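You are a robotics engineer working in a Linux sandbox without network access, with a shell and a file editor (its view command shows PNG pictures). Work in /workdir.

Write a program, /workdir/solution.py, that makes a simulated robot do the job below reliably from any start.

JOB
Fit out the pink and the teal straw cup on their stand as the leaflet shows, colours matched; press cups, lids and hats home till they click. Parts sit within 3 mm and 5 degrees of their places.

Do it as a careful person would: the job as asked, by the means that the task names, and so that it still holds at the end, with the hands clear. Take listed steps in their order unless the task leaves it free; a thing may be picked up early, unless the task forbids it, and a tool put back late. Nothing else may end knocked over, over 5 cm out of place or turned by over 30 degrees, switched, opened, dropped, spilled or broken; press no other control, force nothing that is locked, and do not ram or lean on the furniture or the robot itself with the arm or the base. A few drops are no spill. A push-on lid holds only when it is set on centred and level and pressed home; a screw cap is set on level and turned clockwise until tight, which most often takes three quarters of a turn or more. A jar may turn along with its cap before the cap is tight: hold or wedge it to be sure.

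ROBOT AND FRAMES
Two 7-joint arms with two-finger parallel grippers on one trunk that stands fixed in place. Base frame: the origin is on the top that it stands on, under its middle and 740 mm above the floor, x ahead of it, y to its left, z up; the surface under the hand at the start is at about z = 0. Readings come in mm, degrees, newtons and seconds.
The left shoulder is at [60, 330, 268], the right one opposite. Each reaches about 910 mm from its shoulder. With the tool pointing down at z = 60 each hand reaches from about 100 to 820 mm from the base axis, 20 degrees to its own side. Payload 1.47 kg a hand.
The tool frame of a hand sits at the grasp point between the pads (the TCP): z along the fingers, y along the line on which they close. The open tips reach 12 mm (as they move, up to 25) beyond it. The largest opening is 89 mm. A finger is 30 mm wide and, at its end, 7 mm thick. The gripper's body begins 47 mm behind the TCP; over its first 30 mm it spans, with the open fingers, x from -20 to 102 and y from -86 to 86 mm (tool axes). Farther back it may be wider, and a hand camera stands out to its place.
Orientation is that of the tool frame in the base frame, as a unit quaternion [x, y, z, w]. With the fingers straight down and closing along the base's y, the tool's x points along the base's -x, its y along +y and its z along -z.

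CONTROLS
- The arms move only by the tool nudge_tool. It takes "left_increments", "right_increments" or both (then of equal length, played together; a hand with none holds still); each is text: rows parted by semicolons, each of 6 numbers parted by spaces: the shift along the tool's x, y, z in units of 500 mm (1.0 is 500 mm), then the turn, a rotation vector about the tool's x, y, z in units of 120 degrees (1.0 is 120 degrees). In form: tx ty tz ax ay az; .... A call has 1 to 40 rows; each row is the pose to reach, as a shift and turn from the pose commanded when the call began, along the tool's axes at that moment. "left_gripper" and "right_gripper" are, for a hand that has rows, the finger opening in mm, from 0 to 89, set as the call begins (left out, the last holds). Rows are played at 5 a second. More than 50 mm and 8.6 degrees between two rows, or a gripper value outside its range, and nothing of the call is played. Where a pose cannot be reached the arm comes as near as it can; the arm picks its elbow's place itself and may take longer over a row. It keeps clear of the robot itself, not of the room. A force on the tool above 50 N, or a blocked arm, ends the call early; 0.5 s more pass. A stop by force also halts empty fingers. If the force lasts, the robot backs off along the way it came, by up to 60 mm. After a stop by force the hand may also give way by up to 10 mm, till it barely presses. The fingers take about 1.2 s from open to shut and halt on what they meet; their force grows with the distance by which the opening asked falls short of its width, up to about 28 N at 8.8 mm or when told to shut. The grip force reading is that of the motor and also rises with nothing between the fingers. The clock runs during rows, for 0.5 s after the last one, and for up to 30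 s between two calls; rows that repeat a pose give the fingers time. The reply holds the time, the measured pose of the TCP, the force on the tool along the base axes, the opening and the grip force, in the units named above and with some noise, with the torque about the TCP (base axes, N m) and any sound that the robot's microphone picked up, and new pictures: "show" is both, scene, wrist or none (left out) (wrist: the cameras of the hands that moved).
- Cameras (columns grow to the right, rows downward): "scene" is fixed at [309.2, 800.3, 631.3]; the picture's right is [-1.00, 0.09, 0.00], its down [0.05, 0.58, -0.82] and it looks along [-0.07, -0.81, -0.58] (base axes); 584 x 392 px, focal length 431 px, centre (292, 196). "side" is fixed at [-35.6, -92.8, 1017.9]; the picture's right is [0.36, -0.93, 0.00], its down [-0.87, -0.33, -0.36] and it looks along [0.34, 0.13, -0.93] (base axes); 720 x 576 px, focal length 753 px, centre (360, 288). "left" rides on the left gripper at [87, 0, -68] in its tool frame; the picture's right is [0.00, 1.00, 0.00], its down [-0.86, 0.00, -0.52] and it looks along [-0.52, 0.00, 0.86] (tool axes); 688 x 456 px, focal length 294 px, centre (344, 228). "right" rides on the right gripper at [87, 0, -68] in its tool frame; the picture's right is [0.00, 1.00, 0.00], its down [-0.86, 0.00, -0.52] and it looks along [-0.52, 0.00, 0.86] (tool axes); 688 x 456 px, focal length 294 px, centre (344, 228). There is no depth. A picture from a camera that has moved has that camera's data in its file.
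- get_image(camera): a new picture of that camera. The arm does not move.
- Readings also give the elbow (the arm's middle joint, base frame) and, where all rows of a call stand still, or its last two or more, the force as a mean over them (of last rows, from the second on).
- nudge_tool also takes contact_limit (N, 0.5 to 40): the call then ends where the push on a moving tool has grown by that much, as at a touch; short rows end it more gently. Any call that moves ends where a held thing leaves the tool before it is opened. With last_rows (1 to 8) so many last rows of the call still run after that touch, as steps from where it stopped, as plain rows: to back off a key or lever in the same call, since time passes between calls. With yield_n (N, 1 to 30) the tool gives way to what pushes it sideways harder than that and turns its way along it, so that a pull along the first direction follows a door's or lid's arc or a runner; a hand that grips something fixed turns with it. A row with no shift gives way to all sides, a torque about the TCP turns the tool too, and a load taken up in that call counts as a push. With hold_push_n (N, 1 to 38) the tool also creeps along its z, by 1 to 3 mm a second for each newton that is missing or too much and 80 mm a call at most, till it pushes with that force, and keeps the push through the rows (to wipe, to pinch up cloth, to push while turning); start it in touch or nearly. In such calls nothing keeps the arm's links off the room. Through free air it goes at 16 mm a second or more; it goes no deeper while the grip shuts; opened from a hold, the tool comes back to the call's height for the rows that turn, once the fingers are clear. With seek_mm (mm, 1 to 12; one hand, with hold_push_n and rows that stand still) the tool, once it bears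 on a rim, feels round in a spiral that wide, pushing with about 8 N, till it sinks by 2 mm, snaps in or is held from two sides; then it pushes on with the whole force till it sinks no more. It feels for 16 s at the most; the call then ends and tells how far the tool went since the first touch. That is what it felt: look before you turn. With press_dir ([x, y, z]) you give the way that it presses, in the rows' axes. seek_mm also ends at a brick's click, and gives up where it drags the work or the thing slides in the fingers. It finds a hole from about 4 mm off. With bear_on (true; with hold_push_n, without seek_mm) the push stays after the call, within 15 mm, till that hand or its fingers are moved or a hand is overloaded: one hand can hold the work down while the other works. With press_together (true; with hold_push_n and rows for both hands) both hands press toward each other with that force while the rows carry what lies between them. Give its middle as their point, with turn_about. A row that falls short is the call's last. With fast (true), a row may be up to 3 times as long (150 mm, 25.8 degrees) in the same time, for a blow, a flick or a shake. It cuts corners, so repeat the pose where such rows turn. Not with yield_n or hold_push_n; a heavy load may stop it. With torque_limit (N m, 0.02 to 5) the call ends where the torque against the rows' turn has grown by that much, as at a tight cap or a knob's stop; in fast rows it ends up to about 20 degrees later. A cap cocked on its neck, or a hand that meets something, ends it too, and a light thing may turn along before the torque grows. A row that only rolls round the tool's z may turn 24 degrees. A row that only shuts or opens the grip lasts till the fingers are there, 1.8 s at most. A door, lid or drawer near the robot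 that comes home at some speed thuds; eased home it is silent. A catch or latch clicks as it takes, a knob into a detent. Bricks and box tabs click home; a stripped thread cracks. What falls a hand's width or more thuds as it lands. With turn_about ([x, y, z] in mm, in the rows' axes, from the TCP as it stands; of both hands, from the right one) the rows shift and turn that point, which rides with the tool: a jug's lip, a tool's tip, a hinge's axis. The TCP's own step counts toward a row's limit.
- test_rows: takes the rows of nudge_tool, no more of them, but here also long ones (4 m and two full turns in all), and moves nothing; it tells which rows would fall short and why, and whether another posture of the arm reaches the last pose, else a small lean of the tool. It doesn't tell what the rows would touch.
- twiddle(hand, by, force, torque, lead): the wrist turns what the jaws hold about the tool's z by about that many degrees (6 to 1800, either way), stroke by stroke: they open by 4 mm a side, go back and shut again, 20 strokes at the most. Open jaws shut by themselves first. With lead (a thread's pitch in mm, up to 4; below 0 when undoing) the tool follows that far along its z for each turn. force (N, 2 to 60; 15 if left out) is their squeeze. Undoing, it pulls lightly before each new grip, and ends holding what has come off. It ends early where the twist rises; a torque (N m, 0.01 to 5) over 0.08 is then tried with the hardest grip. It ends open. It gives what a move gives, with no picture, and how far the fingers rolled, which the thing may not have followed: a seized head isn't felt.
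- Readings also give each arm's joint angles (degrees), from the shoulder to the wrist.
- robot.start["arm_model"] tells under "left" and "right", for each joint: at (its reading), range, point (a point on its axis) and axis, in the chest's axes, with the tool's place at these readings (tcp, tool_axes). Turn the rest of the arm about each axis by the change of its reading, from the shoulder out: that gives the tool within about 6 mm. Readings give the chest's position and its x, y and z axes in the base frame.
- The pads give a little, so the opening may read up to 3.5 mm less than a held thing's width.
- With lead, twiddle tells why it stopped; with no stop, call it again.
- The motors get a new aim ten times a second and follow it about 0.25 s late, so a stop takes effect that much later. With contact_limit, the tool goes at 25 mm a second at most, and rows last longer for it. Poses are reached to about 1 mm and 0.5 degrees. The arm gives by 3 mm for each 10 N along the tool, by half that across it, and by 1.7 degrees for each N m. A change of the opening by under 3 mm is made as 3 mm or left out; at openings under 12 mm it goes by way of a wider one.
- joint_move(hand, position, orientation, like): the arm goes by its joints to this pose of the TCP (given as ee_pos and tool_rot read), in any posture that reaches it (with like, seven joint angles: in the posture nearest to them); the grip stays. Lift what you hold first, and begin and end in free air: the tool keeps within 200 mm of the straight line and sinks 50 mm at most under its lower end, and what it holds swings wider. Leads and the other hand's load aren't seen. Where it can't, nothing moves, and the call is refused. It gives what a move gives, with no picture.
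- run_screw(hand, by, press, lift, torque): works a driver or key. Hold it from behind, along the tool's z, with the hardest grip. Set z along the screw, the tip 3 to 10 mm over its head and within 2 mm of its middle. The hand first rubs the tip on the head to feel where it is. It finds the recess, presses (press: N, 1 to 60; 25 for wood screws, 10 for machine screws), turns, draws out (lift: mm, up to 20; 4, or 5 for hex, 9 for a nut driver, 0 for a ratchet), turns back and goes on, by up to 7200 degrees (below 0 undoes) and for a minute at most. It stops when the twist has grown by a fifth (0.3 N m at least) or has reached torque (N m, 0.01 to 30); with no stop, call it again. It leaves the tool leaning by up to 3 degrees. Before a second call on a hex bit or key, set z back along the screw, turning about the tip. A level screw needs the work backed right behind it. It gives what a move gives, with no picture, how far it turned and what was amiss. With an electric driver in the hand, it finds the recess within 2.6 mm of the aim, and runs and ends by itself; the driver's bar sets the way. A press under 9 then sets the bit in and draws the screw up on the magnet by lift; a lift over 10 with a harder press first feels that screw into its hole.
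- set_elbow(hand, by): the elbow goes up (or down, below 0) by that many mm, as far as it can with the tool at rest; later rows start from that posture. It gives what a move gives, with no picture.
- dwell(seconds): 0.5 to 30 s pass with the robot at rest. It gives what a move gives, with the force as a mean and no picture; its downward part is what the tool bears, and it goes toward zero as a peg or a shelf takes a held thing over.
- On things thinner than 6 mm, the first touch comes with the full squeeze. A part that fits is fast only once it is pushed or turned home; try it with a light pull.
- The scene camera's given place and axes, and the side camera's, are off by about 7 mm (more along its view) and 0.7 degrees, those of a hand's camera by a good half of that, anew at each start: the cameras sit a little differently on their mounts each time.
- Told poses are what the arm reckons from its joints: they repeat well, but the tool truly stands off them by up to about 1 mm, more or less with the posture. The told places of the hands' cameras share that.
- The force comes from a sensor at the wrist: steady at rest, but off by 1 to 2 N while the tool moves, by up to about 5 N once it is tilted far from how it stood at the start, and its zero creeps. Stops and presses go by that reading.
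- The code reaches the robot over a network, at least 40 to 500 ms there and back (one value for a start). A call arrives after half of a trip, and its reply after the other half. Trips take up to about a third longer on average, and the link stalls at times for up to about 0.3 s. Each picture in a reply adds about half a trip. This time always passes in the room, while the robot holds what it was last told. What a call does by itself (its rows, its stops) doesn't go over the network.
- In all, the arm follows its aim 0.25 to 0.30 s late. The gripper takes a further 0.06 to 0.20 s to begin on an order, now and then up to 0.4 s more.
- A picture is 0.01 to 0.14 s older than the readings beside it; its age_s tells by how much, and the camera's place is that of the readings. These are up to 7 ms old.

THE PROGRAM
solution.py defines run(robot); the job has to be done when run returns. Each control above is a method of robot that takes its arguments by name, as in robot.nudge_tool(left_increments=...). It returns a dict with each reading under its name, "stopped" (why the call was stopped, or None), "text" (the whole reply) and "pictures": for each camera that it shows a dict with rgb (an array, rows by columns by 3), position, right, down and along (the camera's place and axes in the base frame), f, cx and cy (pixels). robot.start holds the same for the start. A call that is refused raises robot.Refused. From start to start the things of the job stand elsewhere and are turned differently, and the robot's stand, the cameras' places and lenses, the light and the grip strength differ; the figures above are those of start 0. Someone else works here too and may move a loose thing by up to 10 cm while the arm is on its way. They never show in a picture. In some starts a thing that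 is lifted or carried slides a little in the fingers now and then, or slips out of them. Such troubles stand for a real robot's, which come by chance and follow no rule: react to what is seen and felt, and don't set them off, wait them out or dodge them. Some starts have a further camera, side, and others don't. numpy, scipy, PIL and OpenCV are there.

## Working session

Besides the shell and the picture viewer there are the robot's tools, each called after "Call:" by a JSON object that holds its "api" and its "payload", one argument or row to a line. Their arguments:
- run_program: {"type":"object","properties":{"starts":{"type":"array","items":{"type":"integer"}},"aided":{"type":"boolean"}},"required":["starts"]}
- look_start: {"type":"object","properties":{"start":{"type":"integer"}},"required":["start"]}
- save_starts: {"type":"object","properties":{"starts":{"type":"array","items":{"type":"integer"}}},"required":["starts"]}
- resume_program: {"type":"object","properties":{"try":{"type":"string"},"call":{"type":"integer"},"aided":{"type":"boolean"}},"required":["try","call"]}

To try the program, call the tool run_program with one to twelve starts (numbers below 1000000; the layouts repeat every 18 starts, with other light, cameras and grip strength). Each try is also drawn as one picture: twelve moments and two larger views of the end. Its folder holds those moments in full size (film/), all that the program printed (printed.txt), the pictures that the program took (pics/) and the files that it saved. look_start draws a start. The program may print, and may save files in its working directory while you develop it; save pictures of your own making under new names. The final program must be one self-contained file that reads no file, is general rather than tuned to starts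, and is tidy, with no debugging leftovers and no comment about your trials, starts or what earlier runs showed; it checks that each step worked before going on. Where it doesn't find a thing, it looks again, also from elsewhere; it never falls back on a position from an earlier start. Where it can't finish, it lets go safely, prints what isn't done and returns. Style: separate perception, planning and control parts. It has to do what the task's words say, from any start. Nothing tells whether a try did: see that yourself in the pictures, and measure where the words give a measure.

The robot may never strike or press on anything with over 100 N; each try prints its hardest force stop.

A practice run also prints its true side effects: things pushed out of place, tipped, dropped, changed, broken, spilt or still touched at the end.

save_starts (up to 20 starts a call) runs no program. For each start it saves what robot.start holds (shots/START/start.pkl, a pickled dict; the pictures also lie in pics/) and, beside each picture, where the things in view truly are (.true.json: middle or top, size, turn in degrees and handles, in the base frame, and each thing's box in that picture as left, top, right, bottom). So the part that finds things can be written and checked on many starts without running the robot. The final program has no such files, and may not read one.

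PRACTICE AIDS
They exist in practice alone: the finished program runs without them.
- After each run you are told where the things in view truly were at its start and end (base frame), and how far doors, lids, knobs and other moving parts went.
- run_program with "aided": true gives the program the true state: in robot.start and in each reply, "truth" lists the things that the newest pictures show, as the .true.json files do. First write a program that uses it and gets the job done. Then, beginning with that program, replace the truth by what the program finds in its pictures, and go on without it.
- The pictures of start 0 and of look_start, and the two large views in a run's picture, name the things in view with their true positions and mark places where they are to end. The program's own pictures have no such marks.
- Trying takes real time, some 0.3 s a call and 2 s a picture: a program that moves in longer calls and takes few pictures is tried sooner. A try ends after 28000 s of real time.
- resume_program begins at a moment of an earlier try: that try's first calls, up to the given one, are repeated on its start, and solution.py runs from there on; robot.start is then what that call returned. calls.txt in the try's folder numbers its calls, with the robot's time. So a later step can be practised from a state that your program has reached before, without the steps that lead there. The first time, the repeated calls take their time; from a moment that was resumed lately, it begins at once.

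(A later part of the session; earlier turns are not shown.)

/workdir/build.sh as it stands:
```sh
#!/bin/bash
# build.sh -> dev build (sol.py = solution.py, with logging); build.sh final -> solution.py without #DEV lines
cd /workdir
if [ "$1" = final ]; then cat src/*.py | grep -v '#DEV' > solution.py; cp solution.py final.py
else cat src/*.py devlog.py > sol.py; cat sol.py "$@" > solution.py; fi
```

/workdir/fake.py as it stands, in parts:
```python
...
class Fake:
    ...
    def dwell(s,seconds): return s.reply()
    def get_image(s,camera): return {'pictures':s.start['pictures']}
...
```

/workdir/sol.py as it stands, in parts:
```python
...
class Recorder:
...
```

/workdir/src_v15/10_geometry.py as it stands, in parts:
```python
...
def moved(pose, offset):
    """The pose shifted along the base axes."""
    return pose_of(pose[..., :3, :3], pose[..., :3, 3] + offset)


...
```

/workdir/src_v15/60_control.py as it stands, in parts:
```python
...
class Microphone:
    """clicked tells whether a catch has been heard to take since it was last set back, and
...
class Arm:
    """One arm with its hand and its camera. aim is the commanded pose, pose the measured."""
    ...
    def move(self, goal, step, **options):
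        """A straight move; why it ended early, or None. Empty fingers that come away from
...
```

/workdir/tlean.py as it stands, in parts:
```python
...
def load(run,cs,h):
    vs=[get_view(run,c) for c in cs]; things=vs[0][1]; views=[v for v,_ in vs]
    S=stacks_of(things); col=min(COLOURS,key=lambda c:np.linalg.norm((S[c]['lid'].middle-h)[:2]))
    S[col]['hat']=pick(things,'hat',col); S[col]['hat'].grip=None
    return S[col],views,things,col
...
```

View /workdir/v/m462.png

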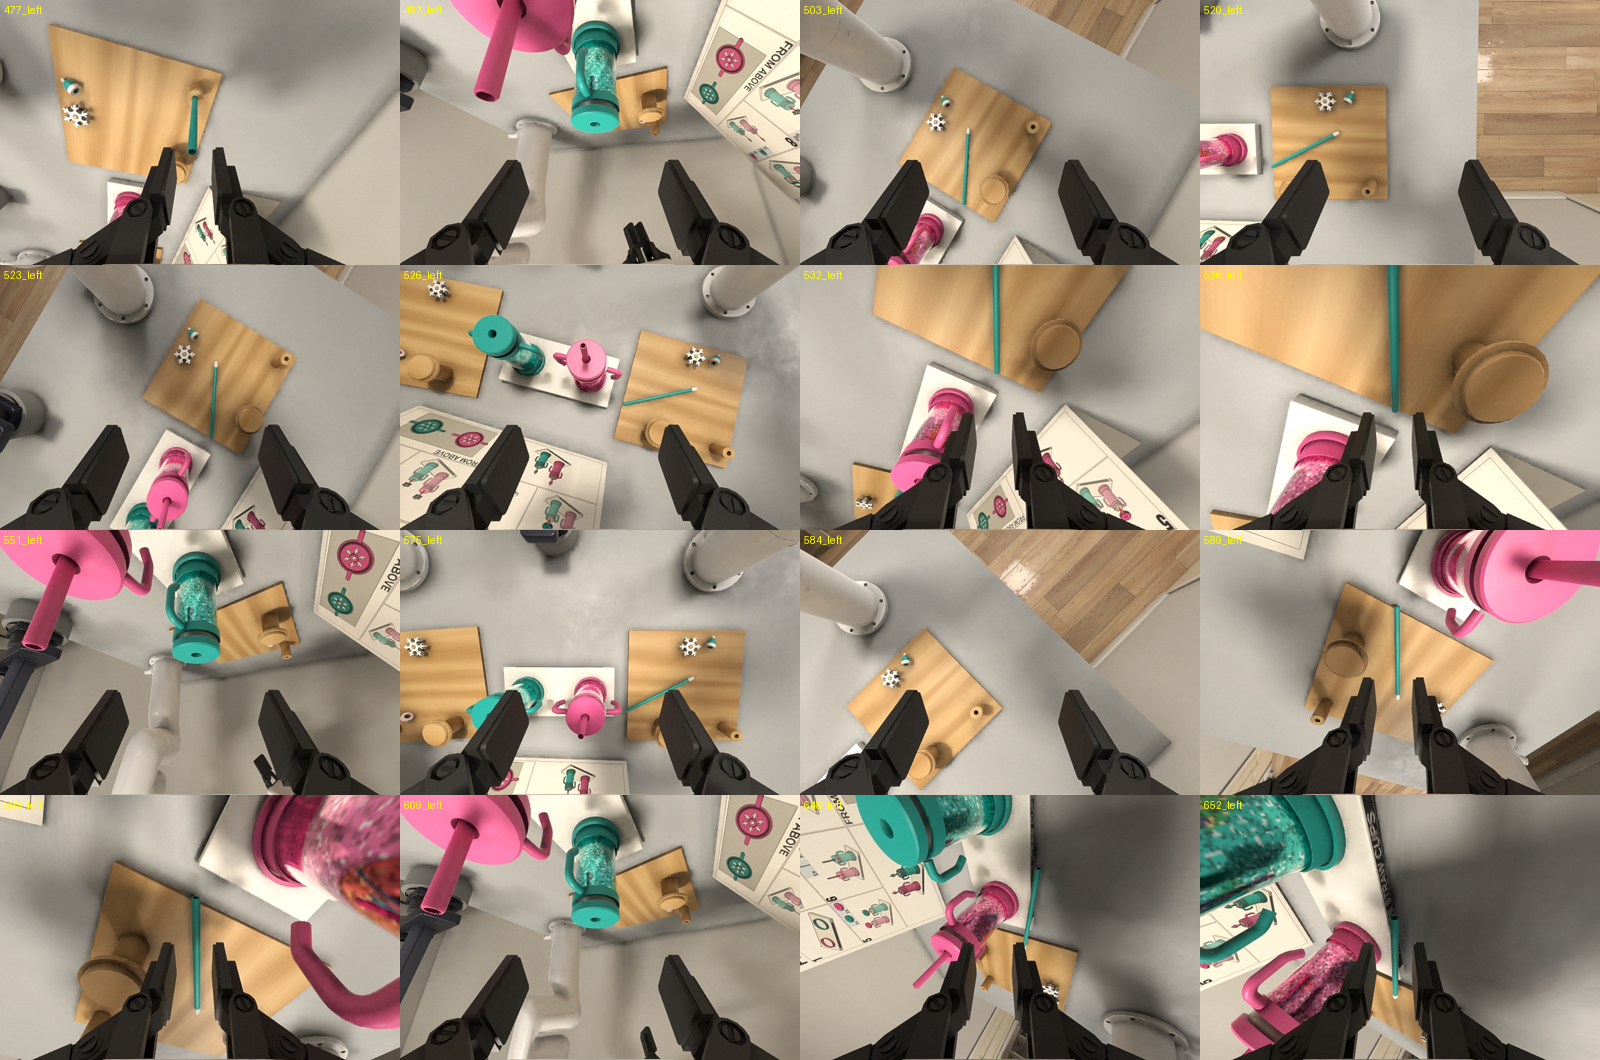

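```bash
cd /workdir && python - <<'EOF'
import pickle,base64
st=pickle.load(open('shots/%d/start.pkl'%(462%18),'rb'))
M=base64.b64encode(pickle.dumps({'arm_model':st['arm_model'],'chest position':st['chest position']}))
open('x7.py','w').write('''
def run(robot):
    st = pickle.loads(__import__('base64').b64decode(MODEL))
    robot = Recorder(robot); robot.start = {**robot.dwell(seconds=0.5), **st}
    mic = Microphone()
    arm = Arm(robot, 'left', mic); arm.opening = 0
    def show(tag):
        r = robot.get_image(camera='left')
        print(tag, [(t['centre'], t['tilt'], t['yaw']) for t in r['truth'] if t['name'] == 'teal straw'], arm.pose[:3, 3].round(1), arm.pose[:3, 2].round(2), arm.force, arm.width)
    show('shut')
    for i in range(4):
        s = arm.move(moved(arm.aim, Z * 15), 5, contact_limit=14); show(s)
MODEL=%r
'''%M)
EOF
./build.sh x7.py; grep -n "def holds" -A8 src/70_work.py; grep -n "def move" -A28 src/60_control.py
```

```text
109:    def holds(self):
110-        return -5.5 < self.arm.width - self.pinch.width < 2.5
111-
112-    def still_holds(self):
113-        self.arm.wait()
114-        return self.holds()
115-
116-    def check_load(self):
117-        if not self.holds():
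89:    def move(self, goal, step, **options):
90-        """A straight move; why it ended early, or None. Empty fingers that come away from
91-        something which they touched go on."""
92-        for _ in range(12):
93-            poses = line_between(self.aim, goal, step)
94-            stopped = self.play(poses[:40], **options)
95-            if stopped and 'left the tool' in stopped:
96-                if self.load is not None:
97-                    raise Mishap(f'the {self.load.name} slipped out of the fingers')
98-            elif stopped or len(poses) <= 40:
99-                return stopped
100-        raise Mishap(f'the {self.side} arm does not get on')
101-
102-    def glide(self, goal, step=30.0):
103-        """A straight move through free air."""
104-        stopped = self.move(goal, step)
105-        if stopped:
106-            raise Mishap(f'the {self.side} arm was stopped: {stopped}')
107-
108-    def feel(self, goal, limit, step=5.0):
109-        """A slow straight move that ends at a touch; whether it did."""
110-        return bool(self.move(goal, step, contact_limit=limit))
111-
112-    def joint_move(self, posture):
113-        """Why the move ended early, or None."""
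114-        tool = self.chain.tool(posture)[0]
115-        reply = self.robot.joint_move(
116-            hand=self.side, position=tool[:3, 3].tolist(),
117-            orientation=Rotation.from_matrix(tool[:3, :3]).as_quat().tolist(),
```

Call:
{"api": "resume_program", "payload": {
  "try": "053_start462",
  "call": 497,
  "aided": true
}}

```text
start 462: the program ran to its end; ended at 1055 s after 11 calls; force stops 0; side effects: none; picture: runs/054_start462/film.png
truly, at the start (base frame, mm): white cup stand middle [338.0, 5.0, 13.0], turned -90.0 degrees; pink cup boot middle [239.0, -218.0, 21.0], turned -86.0 degrees; pink handle ring middle [347.0, -180.0, 35.0], turned -176.0 degrees; pink straw middle [426.0, -370.0, 91.0], turned -86.0 degrees; snowflake charm middle [240.0, -293.0, 21.0], turned -86.0 degrees; teal cup boot middle [243.0, 205.0, 21.0], turned -90.0 degrees; teal handle ring middle [413.0, 230.0, 40.0], turned -90.0 degrees; teal straw middle [418.0, 370.0, 91.0], turned -90.0 degrees; snowflake charm middle [238.0, 280.0, 21.0], turned -90.0 degrees; pink glitter cup middle [314.0, -341.0, 35.0], turned 142.0 degrees; pink cup lid middle [322.0, -257.0, 17.0], turned -86.0 degrees; pink straw hat middle [395.0, -343.0, 16.0], turned -43.0 degrees; teal glitter cup middle [360.0, 339.0, 35.0], turned -115.0 degrees; teal cup lid middle [331.0, 215.0, 17.0], turned 12.0 degrees; teal straw hat middle [228.0, 331.0, 16.0], turned 161.0 degrees; leaflet middle [594.0, -58.0, 133.0], turned -92.0 degrees
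truly, at the end (base frame, mm): white cup stand middle [338.0, 5.0, 13.0], turned -90.0 degrees; pink cup boot middle [338.0, 73.0, 29.0], turned -103.0 degrees; pink handle ring middle [338.0, 72.0, 100.0], turned -91.0 degrees; pink straw middle [338.0, 72.0, 113.0], turned -25.0 degrees; snowflake charm middle [240.0, -293.0, 21.0], turned -86.0 degrees; teal cup boot middle [338.0, -63.0, 29.0], turned -105.0 degrees; teal handle ring middle [338.0, -63.0, 100.0], turned -90.0 degrees; teal straw middle [344.0, 222.0, 12.0], turned -153.0 degrees; snowflake charm middle [238.0, 280.0, 21.0], turned -90.0 degrees; pink glitter cup middle [338.0, 73.0, 78.0], turned -150.0 degrees; pink cup lid middle [338.0, 73.0, 136.0], turned -42.0 degrees; pink straw hat middle [400.0, -340.0, 15.0], turned 0.0 degrees; teal glitter cup middle [338.0, -63.0, 78.0], turned 54.0 degrees; teal cup lid middle [338.0, -63.0, 136.0], turned 28.0 degrees; teal straw hat middle [228.0, 329.0, 15.0], turned -151.0 degrees; teal parts board middle [328.0, 280.0, 32.0], turned -90.0 degrees
shut [([340.0, 230.0, 12.0], 90, -153.0)] [369.5 170.   36.2] [-0.02  0.05 -1.  ] [0.1 0.  0.3] 7.6
None [([340.0, 229.0, 27.0], 90, -153.0)] [370.1 169.8  51.1] [-0.02  0.05 -1.  ] [0.4 0.1 0.2] 7.6
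None [([340.0, 229.0, 42.0], 90, -153.0)] [370.2 169.9  66.2] [-0.02  0.05 -1.  ] [0.2 0.1 0.1] 7.6
None [([344.0, 222.0, 12.0], 90, -153.0)] [369.7 170.3  81.8] [-0.02  0.05 -1.  ] [ 0.1 -0.1  0.2] 0.0
None [([344.0, 222.0, 12.0], 90, -153.0)] [369.7 169.5  95.9] [-0.02  0.05 -1.  ] [-0.2 -0.2  0.1] 0.0
```

```bash
cd /workdir && sed -i "s/^    show('shut')$/    show('open'); print(arm.feel(arm.aim @ shift(z=2.2), 4)); arm.set_fingers(0); show('shut')/; s/; arm.opening = 0$//; s/for i in range(4):/for i in range(6):/" x7.py && ./build.sh x7.py; grep -n "def tip_depth" -A8 src/*.py; grep -n "FLOOR\|floor" src/55_grasps.py src/50_planning.py | head -20
```

```text
src/25_robot.py:23:def tip_depth(opening):
src/25_robot.py-24-    """How far the finger tips reach beyond the TCP; they swing forward as they shut."""
src/25_robot.py-25-    return np.sqrt(55.0 ** 2 - (opening / 2 - 9.0) ** 2) - 30.0
src/25_robot.py-26-
src/25_robot.py-27-
src/25_robot.py-28-def finger_spheres(opening):
src/25_robot.py-29-    pad, tip = opening / 2, tip_depth(opening)
src/25_robot.py-30-    plate = [(x, pad + 3.5, tip - back, 3.5)
src/25_robot.py-31-             for x in (-12, -6, 0, 6, 12) for back in (3.5, 10, 17, 25, 34)]
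```

Call:
{"api": "resume_program", "payload": {
  "try": "053_start462",
  "call": 496,
  "aided": true
}}

```text
start 462: the program ran to its end; ended at 1059 s after 18 calls; force stops 0; side effects: none; picture: runs/055_start462/film.png
truly, at the start (base frame, mm): white cup stand middle [338.0, 5.0, 13.0], turned -90.0 degrees; pink cup boot middle [239.0, -218.0, 21.0], turned -86.0 degrees; pink handle ring middle [347.0, -180.0, 35.0], turned -176.0 degrees; pink straw middle [426.0, -370.0, 91.0], turned -86.0 degrees; snowflake charm middle [240.0, -293.0, 21.0], turned -86.0 degrees; teal cup boot middle [243.0, 205.0, 21.0], turned -90.0 degrees; teal handle ring middle [413.0, 230.0, 40.0], turned -90.0 degrees; teal straw middle [418.0, 370.0, 91.0], turned -90.0 degrees; snowflake charm middle [238.0, 280.0, 21.0], turned -90.0 degrees; pink glitter cup middle [314.0, -341.0, 35.0], turned 142.0 degrees; pink cup lid middle [322.0, -257.0, 17.0], turned -86.0 degrees; pink straw hat middle [395.0, -343.0, 16.0], turned -43.0 degrees; teal glitter cup middle [360.0, 339.0, 35.0], turned -115.0 degrees; teal cup lid middle [331.0, 215.0, 17.0], turned 12.0 degrees; teal straw hat middle [228.0, 331.0, 16.0], turned 161.0 degrees; leaflet middle [594.0, -58.0, 133.0], turned -92.0 degrees
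truly, at the end (base frame, mm): white cup stand middle [338.0, 5.0, 13.0], turned -90.0 degrees; pink cup boot middle [338.0, 73.0, 29.0], turned -103.0 degrees; pink handle ring middle [338.0, 72.0, 100.0], turned -91.0 degrees; pink straw middle [338.0, 72.0, 113.0], turned -25.0 degrees; snowflake charm middle [240.0, -293.0, 21.0], turned -86.0 degrees; teal cup boot middle [338.0, -63.0, 29.0], turned -105.0 degrees; teal handle ring middle [338.0, -63.0, 100.0], turned -90.0 degrees; teal straw middle [337.0, 221.0, 12.0], turned -156.0 degrees; snowflake charm middle [238.0, 280.0, 21.0], turned -90.0 degrees; pink glitter cup middle [338.0, 73.0, 78.0], turned -150.0 degrees; pink cup lid middle [338.0, 73.0, 136.0], turned -42.0 degrees; pink straw hat middle [400.0, -340.0, 15.0], turned 0.0 degrees; teal glitter cup middle [338.0, -63.0, 78.0], turned 54.0 degrees; teal cup lid middle [338.0, -63.0, 136.0], turned 28.0 degrees; teal straw hat middle [228.0, 329.0, 15.0], turned -151.0 degrees; teal parts board middle [328.0, 280.0, 32.0], turned -90.0 degrees
open [([340.0, 230.0, 12.0], 90, -153.0)] [369.5 170.1  36.3] [-0.02  0.05 -1.  ] [ 0.3 -0.1  0.3] 26.0
False
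shut [([340.0, 230.0, 12.0], 90, -153.0)] [369.7 170.   34.3] [-0.02  0.05 -1.  ] [0.  0.  0.3] 8.0
None [([339.0, 230.0, 26.0], 90, -153.0)] [368.9 169.5  48.5] [-0.02  0.05 -1.  ] [ 0.2 -0.1  0.2] 8.0
None [([339.0, 229.0, 42.0], 90, -153.0)] [369.3 169.9  64. ] [-0.02  0.05 -1.  ] [ 0.1 -0.2  0.1] 8.0
None [([337.0, 221.0, 12.0], 90, -156.0)] [370.4 169.5  79.6] [-0.02  0.05 -1.  ] [ 0.2 -0.2  0.3] 4.4
None [([337.0, 221.0, 12.0], 90, -156.0)] [369.2 170.   94.3] [-0.02  0.05 -1.  ] [ 0.1 -0.1  0.4] 0.0
None [([337.0, 221.0, 12.0], 90, -156.0)] [369.3 170.  109.1] [-0.02  0.05 -1.  ] [ 0.1 -0.1  0.2] 0.0
None [([337.0, 221.0, 12.0], 90, -156.0)] [368.9 170.1 124.5] [-0.02  0.05 -1.  ] [0.1 0.1 0.2] 0.0
```

```bash
cd /workdir && ./build.sh final && cmp solution.py final_v15.py && echo "final v15 in place"
```

```text
final v15 in place
```

View /workdir/runs/053_start463/film.png

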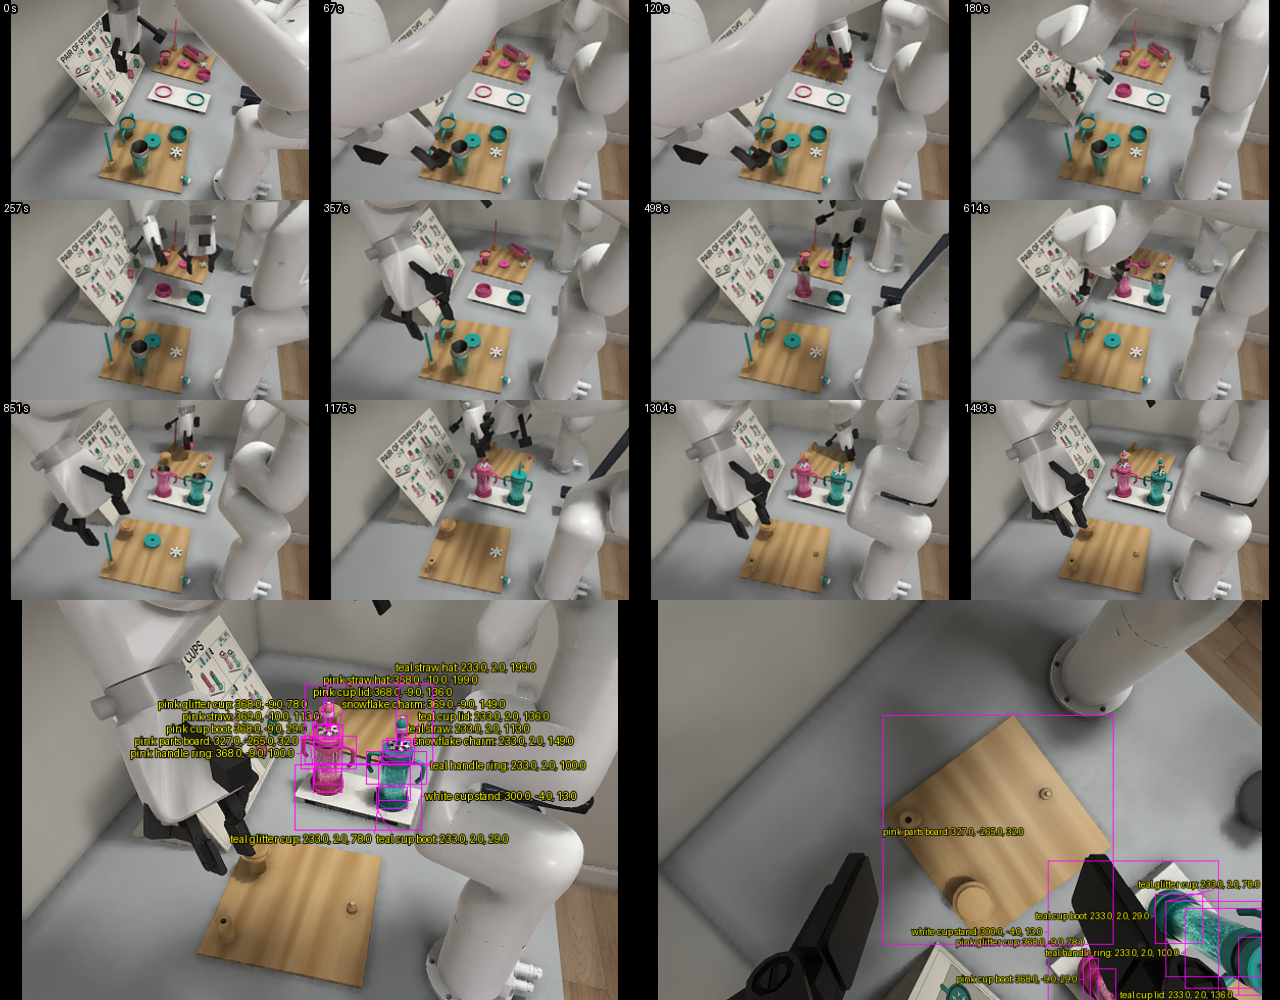

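Call:
{"api": "run_program", "payload": {
  "starts": [465,466,467,468,469,470,471,472,473,474]
}}

```text
start 465: the program ran to its end; ended at 1496 s after 671 calls; force stops 0; side effects: none; picture: runs/056_start465/film.png
truly, at the start (base frame, mm): white cup stand middle [336.0, 60.0, 13.0], turned -177.0 degrees; pink cup boot middle [231.0, -74.0, 21.0], turned -12.0 degrees; pink handle ring middle [413.0, -120.0, 40.0], turned -90.0 degrees; pink straw middle [418.0, -260.0, 91.0], turned -90.0 degrees; snowflake charm middle [238.0, -170.0, 21.0], turned -90.0 degrees; teal cup boot middle [231.0, 279.0, 21.0], turned -53.0 degrees; teal handle ring middle [419.0, 328.0, 40.0], turned -91.0 degrees; teal straw middle [426.0, 467.0, 91.0], turned -91.0 degrees; snowflake charm middle [245.0, 380.0, 21.0], turned -91.0 degrees; pink glitter cup middle [360.0, -234.0, 35.0], turned 68.0 degrees; pink cup lid middle [315.0, -96.0, 17.0], turned 82.0 degrees; pink straw hat middle [315.0, -34.0, 7.0], turned 134.0 degrees; teal glitter cup middle [364.0, 457.0, 35.0], turned 160.0 degrees; teal cup lid middle [329.0, 349.0, 17.0], turned -91.0 degrees; teal straw hat middle [219.0, 431.0, 15.0], turned 160.0 degrees; pink parts board middle [328.0, -170.0, 32.0], turned -90.0 degrees
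truly, at the end (base frame, mm): white cup stand middle [336.0, 60.0, 13.0], turned -177.0 degrees; pink cup boot middle [404.0, 63.0, 29.0], turned 6.0 degrees; pink handle ring middle [404.0, 63.0, 100.0], turned 2.0 degrees; pink straw middle [403.0, 63.0, 113.0], turned -43.0 degrees; snowflake charm middle [403.0, 63.0, 149.0], turned -177.0 degrees; teal cup boot middle [269.0, 55.0, 29.0], turned -64.0 degrees; teal handle ring middle [269.0, 55.0, 100.0], turned -176.0 degrees; teal straw middle [269.0, 55.0, 113.0], turned -160.0 degrees; snowflake charm middle [269.0, 55.0, 149.0], turned -175.0 degrees; pink glitter cup middle [404.0, 63.0, 78.0], turned 27.0 degrees; pink cup lid middle [404.0, 63.0, 136.0], turned 99.0 degrees; pink straw hat middle [404.0, 63.0, 199.0], turned -50.0 degrees; teal glitter cup middle [269.0, 55.0, 78.0], turned 46.0 degrees; teal cup lid middle [269.0, 55.0, 136.0], turned -162.0 degrees; teal straw hat middle [268.0, 55.0, 199.0], turned 11.0 degrees; teal parts board middle [335.0, 379.0, 32.0], turned -91.0 degrees
Setback at the pink cup: the cup is not where it was.

start 466: the program ran to its end; ended at 1382 s after 696 calls; force stops 0; side effects: none; picture: runs/056_start466/film.png
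truly, at the start (base frame, mm): white cup stand middle [302.0, 54.0, 13.0], turned -65.0 degrees; pink cup boot middle [238.0, -153.0, 21.0], turned -100.0 degrees; pink handle ring middle [402.0, -206.0, 40.0], turned -100.0 degrees; pink straw middle [383.0, -345.0, 91.0], turned -100.0 degrees; snowflake charm middle [221.0, -226.0, 21.0], turned -100.0 degrees; teal cup boot middle [243.0, 255.0, 21.0], turned -90.0 degrees; teal handle ring middle [413.0, 280.0, 40.0], turned -90.0 degrees; teal straw middle [418.0, 420.0, 91.0], turned -90.0 degrees; snowflake charm middle [238.0, 330.0, 21.0], turned -90.0 degrees; pink glitter cup middle [313.0, -292.0, 35.0], turned -7.0 degrees; pink cup lid middle [310.0, -210.0, 17.0], turned -100.0 degrees; pink straw hat middle [208.0, -300.0, 22.0], turned -100.0 degrees; teal glitter cup middle [333.0, 405.0, 66.0], turned -90.0 degrees; teal cup lid middle [323.0, 300.0, 17.0], turned -90.0 degrees; teal straw hat middle [179.0, 396.0, 7.0], turned 153.0 degrees; pink parts board middle [309.0, -241.0, 32.0], turned -100.0 degrees
truly, at the end (base frame, mm): white cup stand middle [302.0, 54.0, 13.0], turned -65.0 degrees; pink cup boot middle [274.0, 115.0, 29.0], turned -118.0 degrees; pink handle ring middle [274.0, 115.0, 100.0], turned -65.0 degrees; pink straw middle [273.0, 115.0, 113.0], turned -30.0 degrees; snowflake charm middle [274.0, 116.0, 149.0], turned -64.0 degrees; teal cup boot middle [331.0, -7.0, 29.0], turned -128.0 degrees; teal handle ring middle [332.0, -7.0, 100.0], turned 115.0 degrees; teal straw middle [331.0, -7.0, 113.0], turned -171.0 degrees; snowflake charm middle [331.0, -7.0, 149.0], turned -124.0 degrees; pink glitter cup middle [274.0, 115.0, 78.0], turned 25.0 degrees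; pink cup lid middle [274.0, 115.0, 136.0], turned 42.0 degrees; pink straw hat middle [274.0, 115.0, 199.0], turned -128.0 degrees; teal glitter cup middle [331.0, -7.0, 78.0], turned -154.0 degrees; teal cup lid middle [331.0, -7.0, 136.0], turned -124.0 degrees; teal straw hat middle [331.0, -7.0, 199.0], turned -100.0 degrees; pink parts board middle [309.0, -241.0, 32.0], turned -100.0 degrees
Setback at the pink cup: the cup is not where it was.
Setback at the pink lid: the lid is not seen where it was.

start 467: the program ran to its end; ended at 1223 s after 606 calls; force stops 0; side effects: none; picture: runs/056_start467/film.png
truly, at the start (base frame, mm): white cup stand middle [399.0, 58.0, 13.0], turned -96.0 degrees; pink cup boot middle [235.0, -122.0, 21.0], turned 66.0 degrees; pink handle ring middle [429.0, -167.0, 40.0], turned -88.0 degrees; pink straw middle [439.0, -307.0, 91.0], turned -88.0 degrees; snowflake charm middle [256.0, -223.0, 21.0], turned -88.0 degrees; teal cup boot middle [214.0, 251.0, 21.0], turned -89.0 degrees; teal handle ring middle [383.0, 280.0, 40.0], turned -89.0 degrees; teal straw middle [384.0, 420.0, 91.0], turned -89.0 degrees; snowflake charm middle [207.0, 326.0, 21.0], turned -89.0 degrees; pink glitter cup middle [353.0, -295.0, 66.0], turned -88.0 degrees; pink cup lid middle [340.0, -152.0, 17.0], turned 2.0 degrees; pink straw hat middle [289.0, -272.0, 16.0], turned 146.0 degrees; teal glitter cup middle [313.0, 400.0, 35.0], turned 179.0 degrees; teal cup lid middle [293.0, 298.0, 17.0], turned -89.0 degrees; teal straw hat middle [255.0, 355.0, 15.0], turned -152.0 degrees; pink parts board middle [346.0, -220.0, 32.0], turned -88.0 degrees
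truly, at the end (base frame, mm): white cup stand middle [399.0, 58.0, 13.0], turned -96.0 degrees; pink cup boot middle [406.0, 126.0, 29.0], turned 30.0 degrees; pink handle ring middle [405.0, 126.0, 100.0], turned 84.0 degrees; pink straw middle [406.0, 126.0, 113.0], turned -32.0 degrees; snowflake charm middle [406.0, 127.0, 149.0], turned -96.0 degrees; teal cup boot middle [392.0, -10.0, 29.0], turned -109.0 degrees; teal handle ring middle [392.0, -10.0, 100.0], turned -96.0 degrees; teal straw middle [392.0, -10.0, 113.0], turned -170.0 degrees; snowflake charm middle [392.0, -10.0, 149.0], turned -95.0 degrees; pink glitter cup middle [406.0, 126.0, 78.0], turned -19.0 degrees; pink cup lid middle [406.0, 126.0, 136.0], turned 26.0 degrees; pink straw hat middle [406.0, 126.0, 199.0], turned -89.0 degrees; teal glitter cup middle [392.0, -10.0, 78.0], turned 71.0 degrees; teal cup lid middle [392.0, -10.0, 136.0], turned -110.0 degrees; teal straw hat middle [392.0, -10.0, 199.0], turned 76.0 degrees; pink parts board middle [346.0, -220.0, 32.0], turned -88.0 degrees

start 468: the program ran to its end; ended at 1253 s after 649 calls; force stops 0; side effects: none; picture: runs/056_start468/film.png
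truly, at the start (base frame, mm): white cup stand middle [231.0, 64.0, 13.0], turned 9.0 degrees; pink cup boot middle [151.0, -158.0, 21.0], turned -108.0 degrees; pink handle ring middle [367.0, -218.0, 35.0], turned 74.0 degrees; pink straw middle [365.0, -302.0, 91.0], turned -85.0 degrees; snowflake charm middle [178.0, -229.0, 21.0], turned -85.0 degrees; teal cup boot middle [277.0, 193.0, 19.0], turned -17.0 degrees; teal handle ring middle [363.0, 280.0, 40.0], turned -90.0 degrees; teal straw middle [368.0, 420.0, 91.0], turned -90.0 degrees; snowflake charm middle [188.0, 330.0, 21.0], turned -90.0 degrees; pink glitter cup middle [280.0, -295.0, 66.0], turned -85.0 degrees; pink cup lid middle [260.0, -191.0, 17.0], turned -85.0 degrees; pink straw hat middle [200.0, -284.0, 16.0], turned 16.0 degrees; teal glitter cup middle [283.0, 405.0, 66.0], turned -90.0 degrees; teal cup lid middle [273.0, 300.0, 17.0], turned -90.0 degrees; teal straw hat middle [225.0, 377.0, 15.0], turned 155.0 degrees; leaflet middle [528.0, 26.0, 133.0], turned -90.0 degrees
truly, at the end (base frame, mm): white cup stand middle [231.0, 64.0, 13.0], turned 9.0 degrees; pink cup boot middle [164.0, 54.0, 29.0], turned -144.0 degrees; pink handle ring middle [164.0, 54.0, 100.0], turned -172.0 degrees; pink straw middle [163.0, 55.0, 113.0], turned -17.0 degrees; snowflake charm middle [164.0, 54.0, 149.0], turned -50.0 degrees; teal cup boot middle [298.0, 74.0, 29.0], turned -36.0 degrees; teal handle ring middle [299.0, 73.0, 100.0], turned -171.0 degrees; teal straw middle [298.0, 73.0, 113.0], turned -156.0 degrees; snowflake charm middle [298.0, 73.0, 149.0], turned -111.0 degrees; pink glitter cup middle [164.0, 54.0, 78.0], turned -76.0 degrees; pink cup lid middle [164.0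, 54.0, 136.0], turned 28.0 degrees; pink straw hat middle [164.0, 54.0, 199.0], turned -1.0 degrees; teal glitter cup middle [298.0, 74.0, 78.0], turned -142.0 degrees; teal cup lid middle [298.0, 74.0, 136.0], turned -141.0 degrees; teal straw hat middle [298.0, 73.0, 199.0], turned 18.0 degrees; pink parts board middle [268.0, -221.0, 32.0], turned -85.0 degrees
Setback at the pink lid: the lid is not seen where it was.

start 469: the program ran to its end; ended at 1146 s after 669 calls; force stops 0; side effects: none; picture: runs/056_start469/film.png
truly, at the start (base frame, mm): white cup stand middle [328.0, 26.0, 13.0], turned 4.0 degrees; pink cup boot middle [243.0, -145.0, 21.0], turned -90.0 degrees; pink handle ring middle [413.0, -170.0, 40.0], turned -90.0 degrees; pink straw middle [418.0, -310.0, 91.0], turned -90.0 degrees; snowflake charm middle [238.0, -220.0, 21.0], turned -90.0 degrees; teal cup boot middle [219.0, 193.0, 19.0], turned 80.0 degrees; teal handle ring middle [409.0, 276.0, 40.0], turned -91.0 degrees; teal straw middle [416.0, 416.0, 91.0], turned -91.0 degrees; snowflake charm middle [235.0, 330.0, 21.0], turned -91.0 degrees; pink glitter cup middle [333.0, -295.0, 66.0], turned -90.0 degrees; pink cup lid middle [323.0, -190.0, 17.0], turned -90.0 degrees; pink straw hat middle [288.0, -75.0, 7.0], turned -135.0 degrees; teal glitter cup middle [331.0, 403.0, 66.0], turned -91.0 degrees; teal cup lid middle [320.0, 325.0, 17.0], turned 113.0 degrees; teal straw hat middle [263.0, 177.0, 7.0], turned 40.0 degrees; leaflet middle [600.0, 9.0, 133.0], turned -85.0 degrees
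truly, at the end (base frame, mm): white cup stand middle [328.0, 26.0, 13.0], turned 4.0 degrees; pink cup boot middle [261.0, 21.0, 29.0], turned -145.0 degrees; pink handle ring middle [261.0, 21.0, 100.0], turned 4.0 degrees; pink straw middle [260.0, 21.0, 113.0], turned -21.0 degrees; snowflake charm middle [261.0, 21.0, 149.0], turned -116.0 degrees; teal cup boot middle [396.0, 32.0, 29.0], turned 130.0 degrees; teal handle ring middle [396.0, 32.0, 100.0], turned -176.0 degrees; teal straw middle [396.0, 32.0, 113.0], turned -161.0 degrees; snowflake charm middle [396.0, 33.0, 149.0], turned 126.0 degrees; pink glitter cup middle [261.0, 21.0, 78.0], turned -9.0 degrees; pink cup lid middle [261.0, 21.0, 136.0], turned -10.0 degrees; pink straw hat middle [261.0, 21.0, 199.0], turned -34.0 degrees; teal glitter cup middle [396.0, 32.0, 78.0], turned -148.0 degrees; teal cup lid middle [396.0, 32.0, 136.0], turned 81.0 degrees; teal straw hat middle [397.0, 32.0, 199.0], turned -95.0 degrees; pink parts board middle [328.0, -220.0, 32.0], turned -90.0 degrees
Setback at the pink lid: the lid is not seen where it was.

start 470: the program ran to its end; ended at 1292 s after 693 calls; force stops 0; side effects: none; picture: runs/056_start470/film.png
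truly, at the start (base frame, mm): white cup stand middle [345.0, -40.0, 13.0], turned -93.0 degrees; pink cup boot middle [224.0, -189.0, 20.0], turned 157.0 degrees; pink handle ring middle [413.0, -270.0, 40.0], turned -90.0 degrees; pink straw middle [418.0, -410.0, 91.0], turned -90.0 degrees; snowflake charm middle [238.0, -320.0, 21.0], turned -90.0 degrees; teal cup boot middle [207.0, 170.0, 21.0], turned -96.0 degrees; teal handle ring middle [379.0, 177.0, 40.0], turned -96.0 degrees; teal straw middle [398.0, 316.0, 91.0], turned -96.0 degrees; snowflake charm middle [210.0, 245.0, 21.0], turned -96.0 degrees; pink glitter cup middle [297.0, -391.0, 35.0], turned 136.0 degrees; pink cup lid middle [323.0, -290.0, 17.0], turned -90.0 degrees; pink straw hat middle [175.0, -371.0, 7.0], turned -65.0 degrees; teal glitter cup middle [239.0, 326.0, 35.0], turned 108.0 degrees; teal cup lid middle [291.0, 206.0, 17.0], turned -96.0 degrees; teal straw hat middle [257.0, 152.0, 15.0], turned 174.0 degrees; leaflet middle [590.0, -176.0, 133.0], turned -83.0 degrees
truly, at the end (base frame, mm): white cup stand middle [345.0, -40.0, 13.0], turned -93.0 degrees; pink cup boot middle [348.0, 27.0, 29.0], turned 146.0 degrees; pink handle ring middle [348.0, 27.0, 100.0], turned -92.0 degrees; pink straw middle [348.0, 27.0, 113.0], turned -34.0 degrees; snowflake charm middle [348.0, 27.0, 149.0], turned -32.0 degrees; teal cup boot middle [342.0, -109.0, 29.0], turned -38.0 degrees; teal handle ring middle [342.0, -108.0, 100.0], turned 87.0 degrees; teal straw middle [343.0, -109.0, 113.0], turned 98.0 degrees; snowflake charm middle [342.0, -109.0, 149.0], turned -32.0 degrees; pink glitter cup middle [348.0, 27.0, 78.0], turned -119.0 degrees; pink cup lid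 middle [348.0, 27.0, 136.0], turned -62.0 degrees; pink straw hat middle [348.0, 27.0, 199.0], turned 102.0 degrees; teal glitter cup middle [342.0, -109.0, 78.0], turned -153.0 degrees; teal cup lid middle [342.0, -109.0, 136.0], turned -39.0 degrees; teal straw hat middle [342.0, -109.0, 199.0], turned 109.0 degrees; pink parts board middle [328.0, -320.0, 32.0], turned -90.0 degrees
Setback at the pink boot: the left arm was stopped: stopped (right hand): the held thing left the tool; the commanded pose is now the measured one.
Setback at the pink cup: the cup is not where it was.

start 471: the program ran to its end; ended at 1625 s after 863 calls; force stops 0; side effects: none; picture: runs/056_start471/film.png
truly, at the start (base frame, mm): white cup stand middle [289.0, 3.0, 13.0], turned 173.0 degrees; pink cup boot middle [243.0, -195.0, 21.0], turned -90.0 degrees; pink handle ring middle [413.0, -220.0, 40.0], turned -90.0 degrees; pink straw middle [418.0, -360.0, 91.0], turned -90.0 degrees; snowflake charm middle [238.0, -270.0, 21.0], turned -90.0 degrees; teal cup boot middle [225.0, 256.0, 21.0], turned -103.0 degrees; teal handle ring middle [320.0, 180.0, 31.0], turned -17.0 degrees; teal straw middle [434.0, 376.0, 91.0], turned -103.0 degrees; snowflake charm middle [238.0, 330.0, 21.0], turned -103.0 degrees; pink glitter cup middle [329.0, -304.0, 35.0], turned -8.0 degrees; pink cup lid middle [329.0, -218.0, 17.0], turned 11.0 degrees; pink straw hat middle [238.0, -345.0, 22.0], turned -90.0 degrees; teal glitter cup middle [322.0, 364.0, 35.0], turned -47.0 degrees; teal cup lid middle [314.0, 281.0, 17.0], turned -103.0 degrees; teal straw hat middle [374.0, 283.0, 15.0], turned -162.0 degrees; pink parts board middle [328.0,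 -270.0, 32.0], turned -90.0 degrees
truly, at the end (base frame, mm): white cup stand middle [289.0, 3.0, 13.0], turned 173.0 degrees; pink cup boot middle [357.0, -5.0, 29.0], turned -112.0 degrees; pink handle ring middle [357.0, -5.0, 100.0], turned -7.0 degrees; pink straw middle [357.0, -6.0, 113.0], turned -28.0 degrees; snowflake charm middle [357.0, -5.0, 149.0], turned -128.0 degrees; teal cup boot middle [221.0, 11.0, 29.0], turned -141.0 degrees; teal handle ring middle [221.0, 11.0, 100.0], turned -7.0 degrees; teal straw middle [221.0, 11.0, 113.0], turned -159.0 degrees; snowflake charm middle [221.0, 11.0, 149.0], turned 172.0 degrees; pink glitter cup middle [357.0, -5.0, 78.0], turned 175.0 degrees; pink cup lid middle [357.0, -5.0, 136.0], turned 64.0 degrees; pink straw hat middle [357.0, -4.0, 199.0], turned -95.0 degrees; teal glitter cup middle [221.0, 11.0, 78.0], turned 65.0 degrees; teal cup lid middle [221.0, 11.0, 136.0], turned -172.0 degrees; teal straw hat middle [221.0, 11.0, 199.0], turned 16.0 degrees; pink parts board middle [328.0, -270.0, 32.0], turned -90.0 degrees
Setback at the pink cup: the cup is not where it was.
Setback at the pink cup: the cup slipped out of the fingers.
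Setback at the pink cup: the cup slipped out of the fingers.
Setback at the pink cup: the cup has moved.
Setback at the pink hat: the hat is held askew.

start 472: the program ran to its end; ended at 1367 s after 782 calls; force stops 0; side effects: none; picture: runs/056_start472/film.png
truly, at the start (base frame, mm): white cup stand middle [286.0, 5.0, 13.0], turned 104.0 degrees; pink cup boot middle [428.0, -166.0, 21.0], turned -73.0 degrees; pink handle ring middle [435.0, -255.0, 21.0], turned -174.0 degrees; pink straw middle [418.0, -360.0, 91.0], turned -90.0 degrees; snowflake charm middle [238.0, -270.0, 21.0], turned -90.0 degrees; teal cup boot middle [244.0, 204.0, 21.0], turned -90.0 degrees; teal handle ring middle [414.0, 229.0, 40.0], turned -90.0 degrees; teal straw middle [419.0, 369.0, 91.0], turned -90.0 degrees; snowflake charm middle [239.0, 279.0, 21.0], turned -90.0 degrees; pink glitter cup middle [333.0, -345.0, 66.0], turned -90.0 degrees; pink cup lid middle [326.0, -274.0, 17.0], turned -90.0 degrees; pink straw hat middle [269.0, -327.0, 15.0], turned -103.0 degrees; teal glitter cup middle [358.0, 356.0, 35.0], turned -108.0 degrees; teal cup lid middle [324.0, 249.0, 17.0], turned -90.0 degrees; teal straw hat middle [239.0, 354.0, 22.0], turned -90.0 degrees; pink parts board middle [328.0, -270.0, 32.0], turned -90.0 degrees
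truly, at the end (base frame, mm): white cup stand middle [286.0, 5.0, 13.0], turned 104.0 degrees; pink cup boot middle [304.0, -62.0, 29.0], turned -122.0 degrees; pink handle ring middle [304.0, -61.0, 100.0], turned -75.0 degrees; pink straw middle [304.0, -63.0, 113.0], turned -30.0 degrees; snowflake charm middle [304.0, -62.0, 149.0], turned -76.0 degrees; teal cup boot middle [270.0, 71.0, 29.0], turned -90.0 degrees; teal handle ring middle [269.0, 71.0, 100.0], turned -76.0 degrees; teal straw middle [270.0, 72.0, 113.0], turned -175.0 degrees; snowflake charm middle [270.0, 71.0, 149.0], turned 164.0 degrees; pink glitter cup middle [304.0, -62.0, 78.0], turned -30.0 degrees; pink cup lid middle [304.0, -62.0, 136.0], turned -68.0 degrees; pink straw hat middle [303.0, -61.0, 199.0], turned -115.0 degrees; teal glitter cup middle [270.0, 71.0, 78.0], turned -33.0 degrees; teal cup lid middle [270.0, 71.0, 136.0], turned -121.0 degrees; teal straw hat middle [270.0, 71.0, 199.0], turned -171.0 degrees; pink parts board middle [328.0, -270.0, 32.0], turned -90.0 degrees
Setback at the pink boot: the boot is held askew.
Setback at the pink lid: the right arm was stopped: stopped (right hand): the held thing left the tool; the commanded pose is now the measured one.
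Setback at the pink straw: the straw has moved.
Setback at the pink hat: the right arm was stopped: stopped (right hand): the held thing left the tool; the commanded pose is now the measured one.

start 473: the program ran to its end; ended at 1259 s after 665 calls; force stops 0; side effects: none; picture: runs/056_start473/film.png
truly, at the start (base frame, mm): white cup stand middle [378.0, 102.0, 13.0], turned -92.0 degrees; pink cup boot middle [228.0, -106.0, 21.0], turned 24.0 degrees; pink handle ring middle [410.0, -162.0, 40.0], turned -96.0 degrees; pink straw middle [401.0, -302.0, 91.0], turned -96.0 degrees; snowflake charm middle [231.0, -195.0, 21.0], turned -96.0 degrees; teal cup boot middle [217.0, 454.0, 21.0], turned 32.0 degrees; teal handle ring middle [415.0, 332.0, 40.0], turned -89.0 degrees; teal straw middle [418.0, 472.0, 91.0], turned -89.0 degrees; snowflake charm middle [239.0, 380.0, 21.0], turned -89.0 degrees; pink glitter cup middle [308.0, -250.0, 35.0], turned -179.0 degrees; pink cup lid middle [337.0, -162.0, 17.0], turned 176.0 degrees; pink straw hat middle [207.0, -237.0, 16.0], turned -11.0 degrees; teal glitter cup middle [305.0, 397.0, 35.0], turned 179.0 degrees; teal cup lid middle [244.0, 269.0, 17.0], turned -83.0 degrees; teal straw hat middle [412.0, 430.0, 15.0], turned 4.0 degrees; leaflet middle [602.0, 48.0, 133.0], turned -90.0 degrees
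truly, at the end (base frame, mm): white cup stand middle [378.0, 102.0, 13.0], turned -92.0 degrees; pink cup boot middle [381.0, 171.0, 29.0], turned -67.0 degrees; pink handle ring middle [381.0, 171.0, 100.0], turned 87.0 degrees; pink straw middle [382.0, 170.0, 113.0], turned -22.0 degrees; snowflake charm middle [381.0, 170.0, 149.0], turned -152.0 degrees; teal cup boot middle [376.0, 35.0, 29.0], turned -16.0 degrees; teal handle ring middle [376.0, 35.0, 100.0], turned -92.0 degrees; teal straw middle [376.0, 35.0, 113.0], turned -152.0 degrees; snowflake charm middle [375.0, 34.0, 149.0], turned -92.0 degrees; pink glitter cup middle [381.0, 171.0, 78.0], turned 166.0 degrees; pink cup lid middle [381.0, 171.0, 136.0], turned -141.0 degrees; pink straw hat middle [381.0, 171.0, 199.0], turned -41.0 degrees; teal glitter cup middle [376.0, 35.0, 78.0], turned 48.0 degrees; teal cup lid middle [376.0, 35.0, 136.0], turned -55.0 degrees; teal straw hat middle [375.0, 35.0, 199.0], turned 82.0 degrees; teal parts board middle [329.0, 381.0, 32.0], turned -89.0 degrees
Setback at the teal charm: the charm does not sit right.

start 474: the program ran to its end; ended at 1188 s after 622 calls; force stops 0; side effects: none; picture: runs/056_start474/film.png
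truly, at the start (base frame, mm): white cup stand middle [327.0, -56.0, 13.0], turned 176.0 degrees; pink cup boot middle [243.0, -195.0, 21.0], turned -90.0 degrees; pink handle ring middle [413.0, -220.0, 40.0], turned -90.0 degrees; pink straw middle [418.0, -360.0, 91.0], turned -90.0 degrees; snowflake charm middle [238.0, -270.0, 21.0], turned -90.0 degrees; teal cup boot middle [258.0, 152.0, 20.0], turned -54.0 degrees; teal handle ring middle [378.0, 161.0, 31.0], turned 17.0 degrees; teal straw middle [383.0, 385.0, 91.0], turned -85.0 degrees; snowflake charm middle [211.0, 280.0, 21.0], turned -85.0 degrees; pink glitter cup middle [333.0, -345.0, 66.0], turned -90.0 degrees; pink cup lid middle [332.0, -219.0, 17.0], turned 119.0 degrees; pink straw hat middle [400.0, -316.0, 16.0], turned 106.0 degrees; teal glitter cup middle [287.0, 335.0, 35.0], turned -69.0 degrees; teal cup lid middle [299.0, 257.0, 17.0], turned -85.0 degrees; teal straw hat middle [397.0, 332.0, 15.0], turned 23.0 degrees; leaflet middle [585.0, 18.0, 133.0], turned -95.0 degrees
truly, at the end (base frame, mm): white cup stand middle [327.0, -56.0, 13.0], turned 176.0 degrees; pink cup boot middle [394.0, -61.0, 29.0], turned -78.0 degrees; pink handle ring middle [394.0, -61.0, 100.0], turned -3.0 degrees; pink straw middle [394.0, -60.0, 113.0], turned -50.0 degrees; snowflake charm middle [394.0, -61.0, 149.0], turned -64.0 degrees; teal cup boot middle [259.0, -50.0, 29.0], turned -94.0 degrees; teal handle ring middle [259.0, -50.0, 100.0], turned -5.0 degrees; teal straw middle [260.0, -50.0, 113.0], turned -135.0 degrees; snowflake charm middle [259.0, -50.0, 149.0], turned 115.0 degrees; pink glitter cup middle [394.0, -61.0, 78.0], turned -48.0 degrees; pink cup lid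 middle [394.0, -61.0, 136.0], turned 161.0 degrees; pink straw hat middle [394.0, -61.0, 199.0], turned -44.0 degrees; teal glitter cup middle [259.0, -50.0, 78.0], turned 50.0 degrees; teal cup lid middle [259.0, -50.0, 136.0], turned 134.0 degrees; teal straw hat middle [259.0, -50.0, 199.0], turned 48.0 degrees; pink parts board middle [328.0, -270.0, 32.0], turned -90.0 degrees
```

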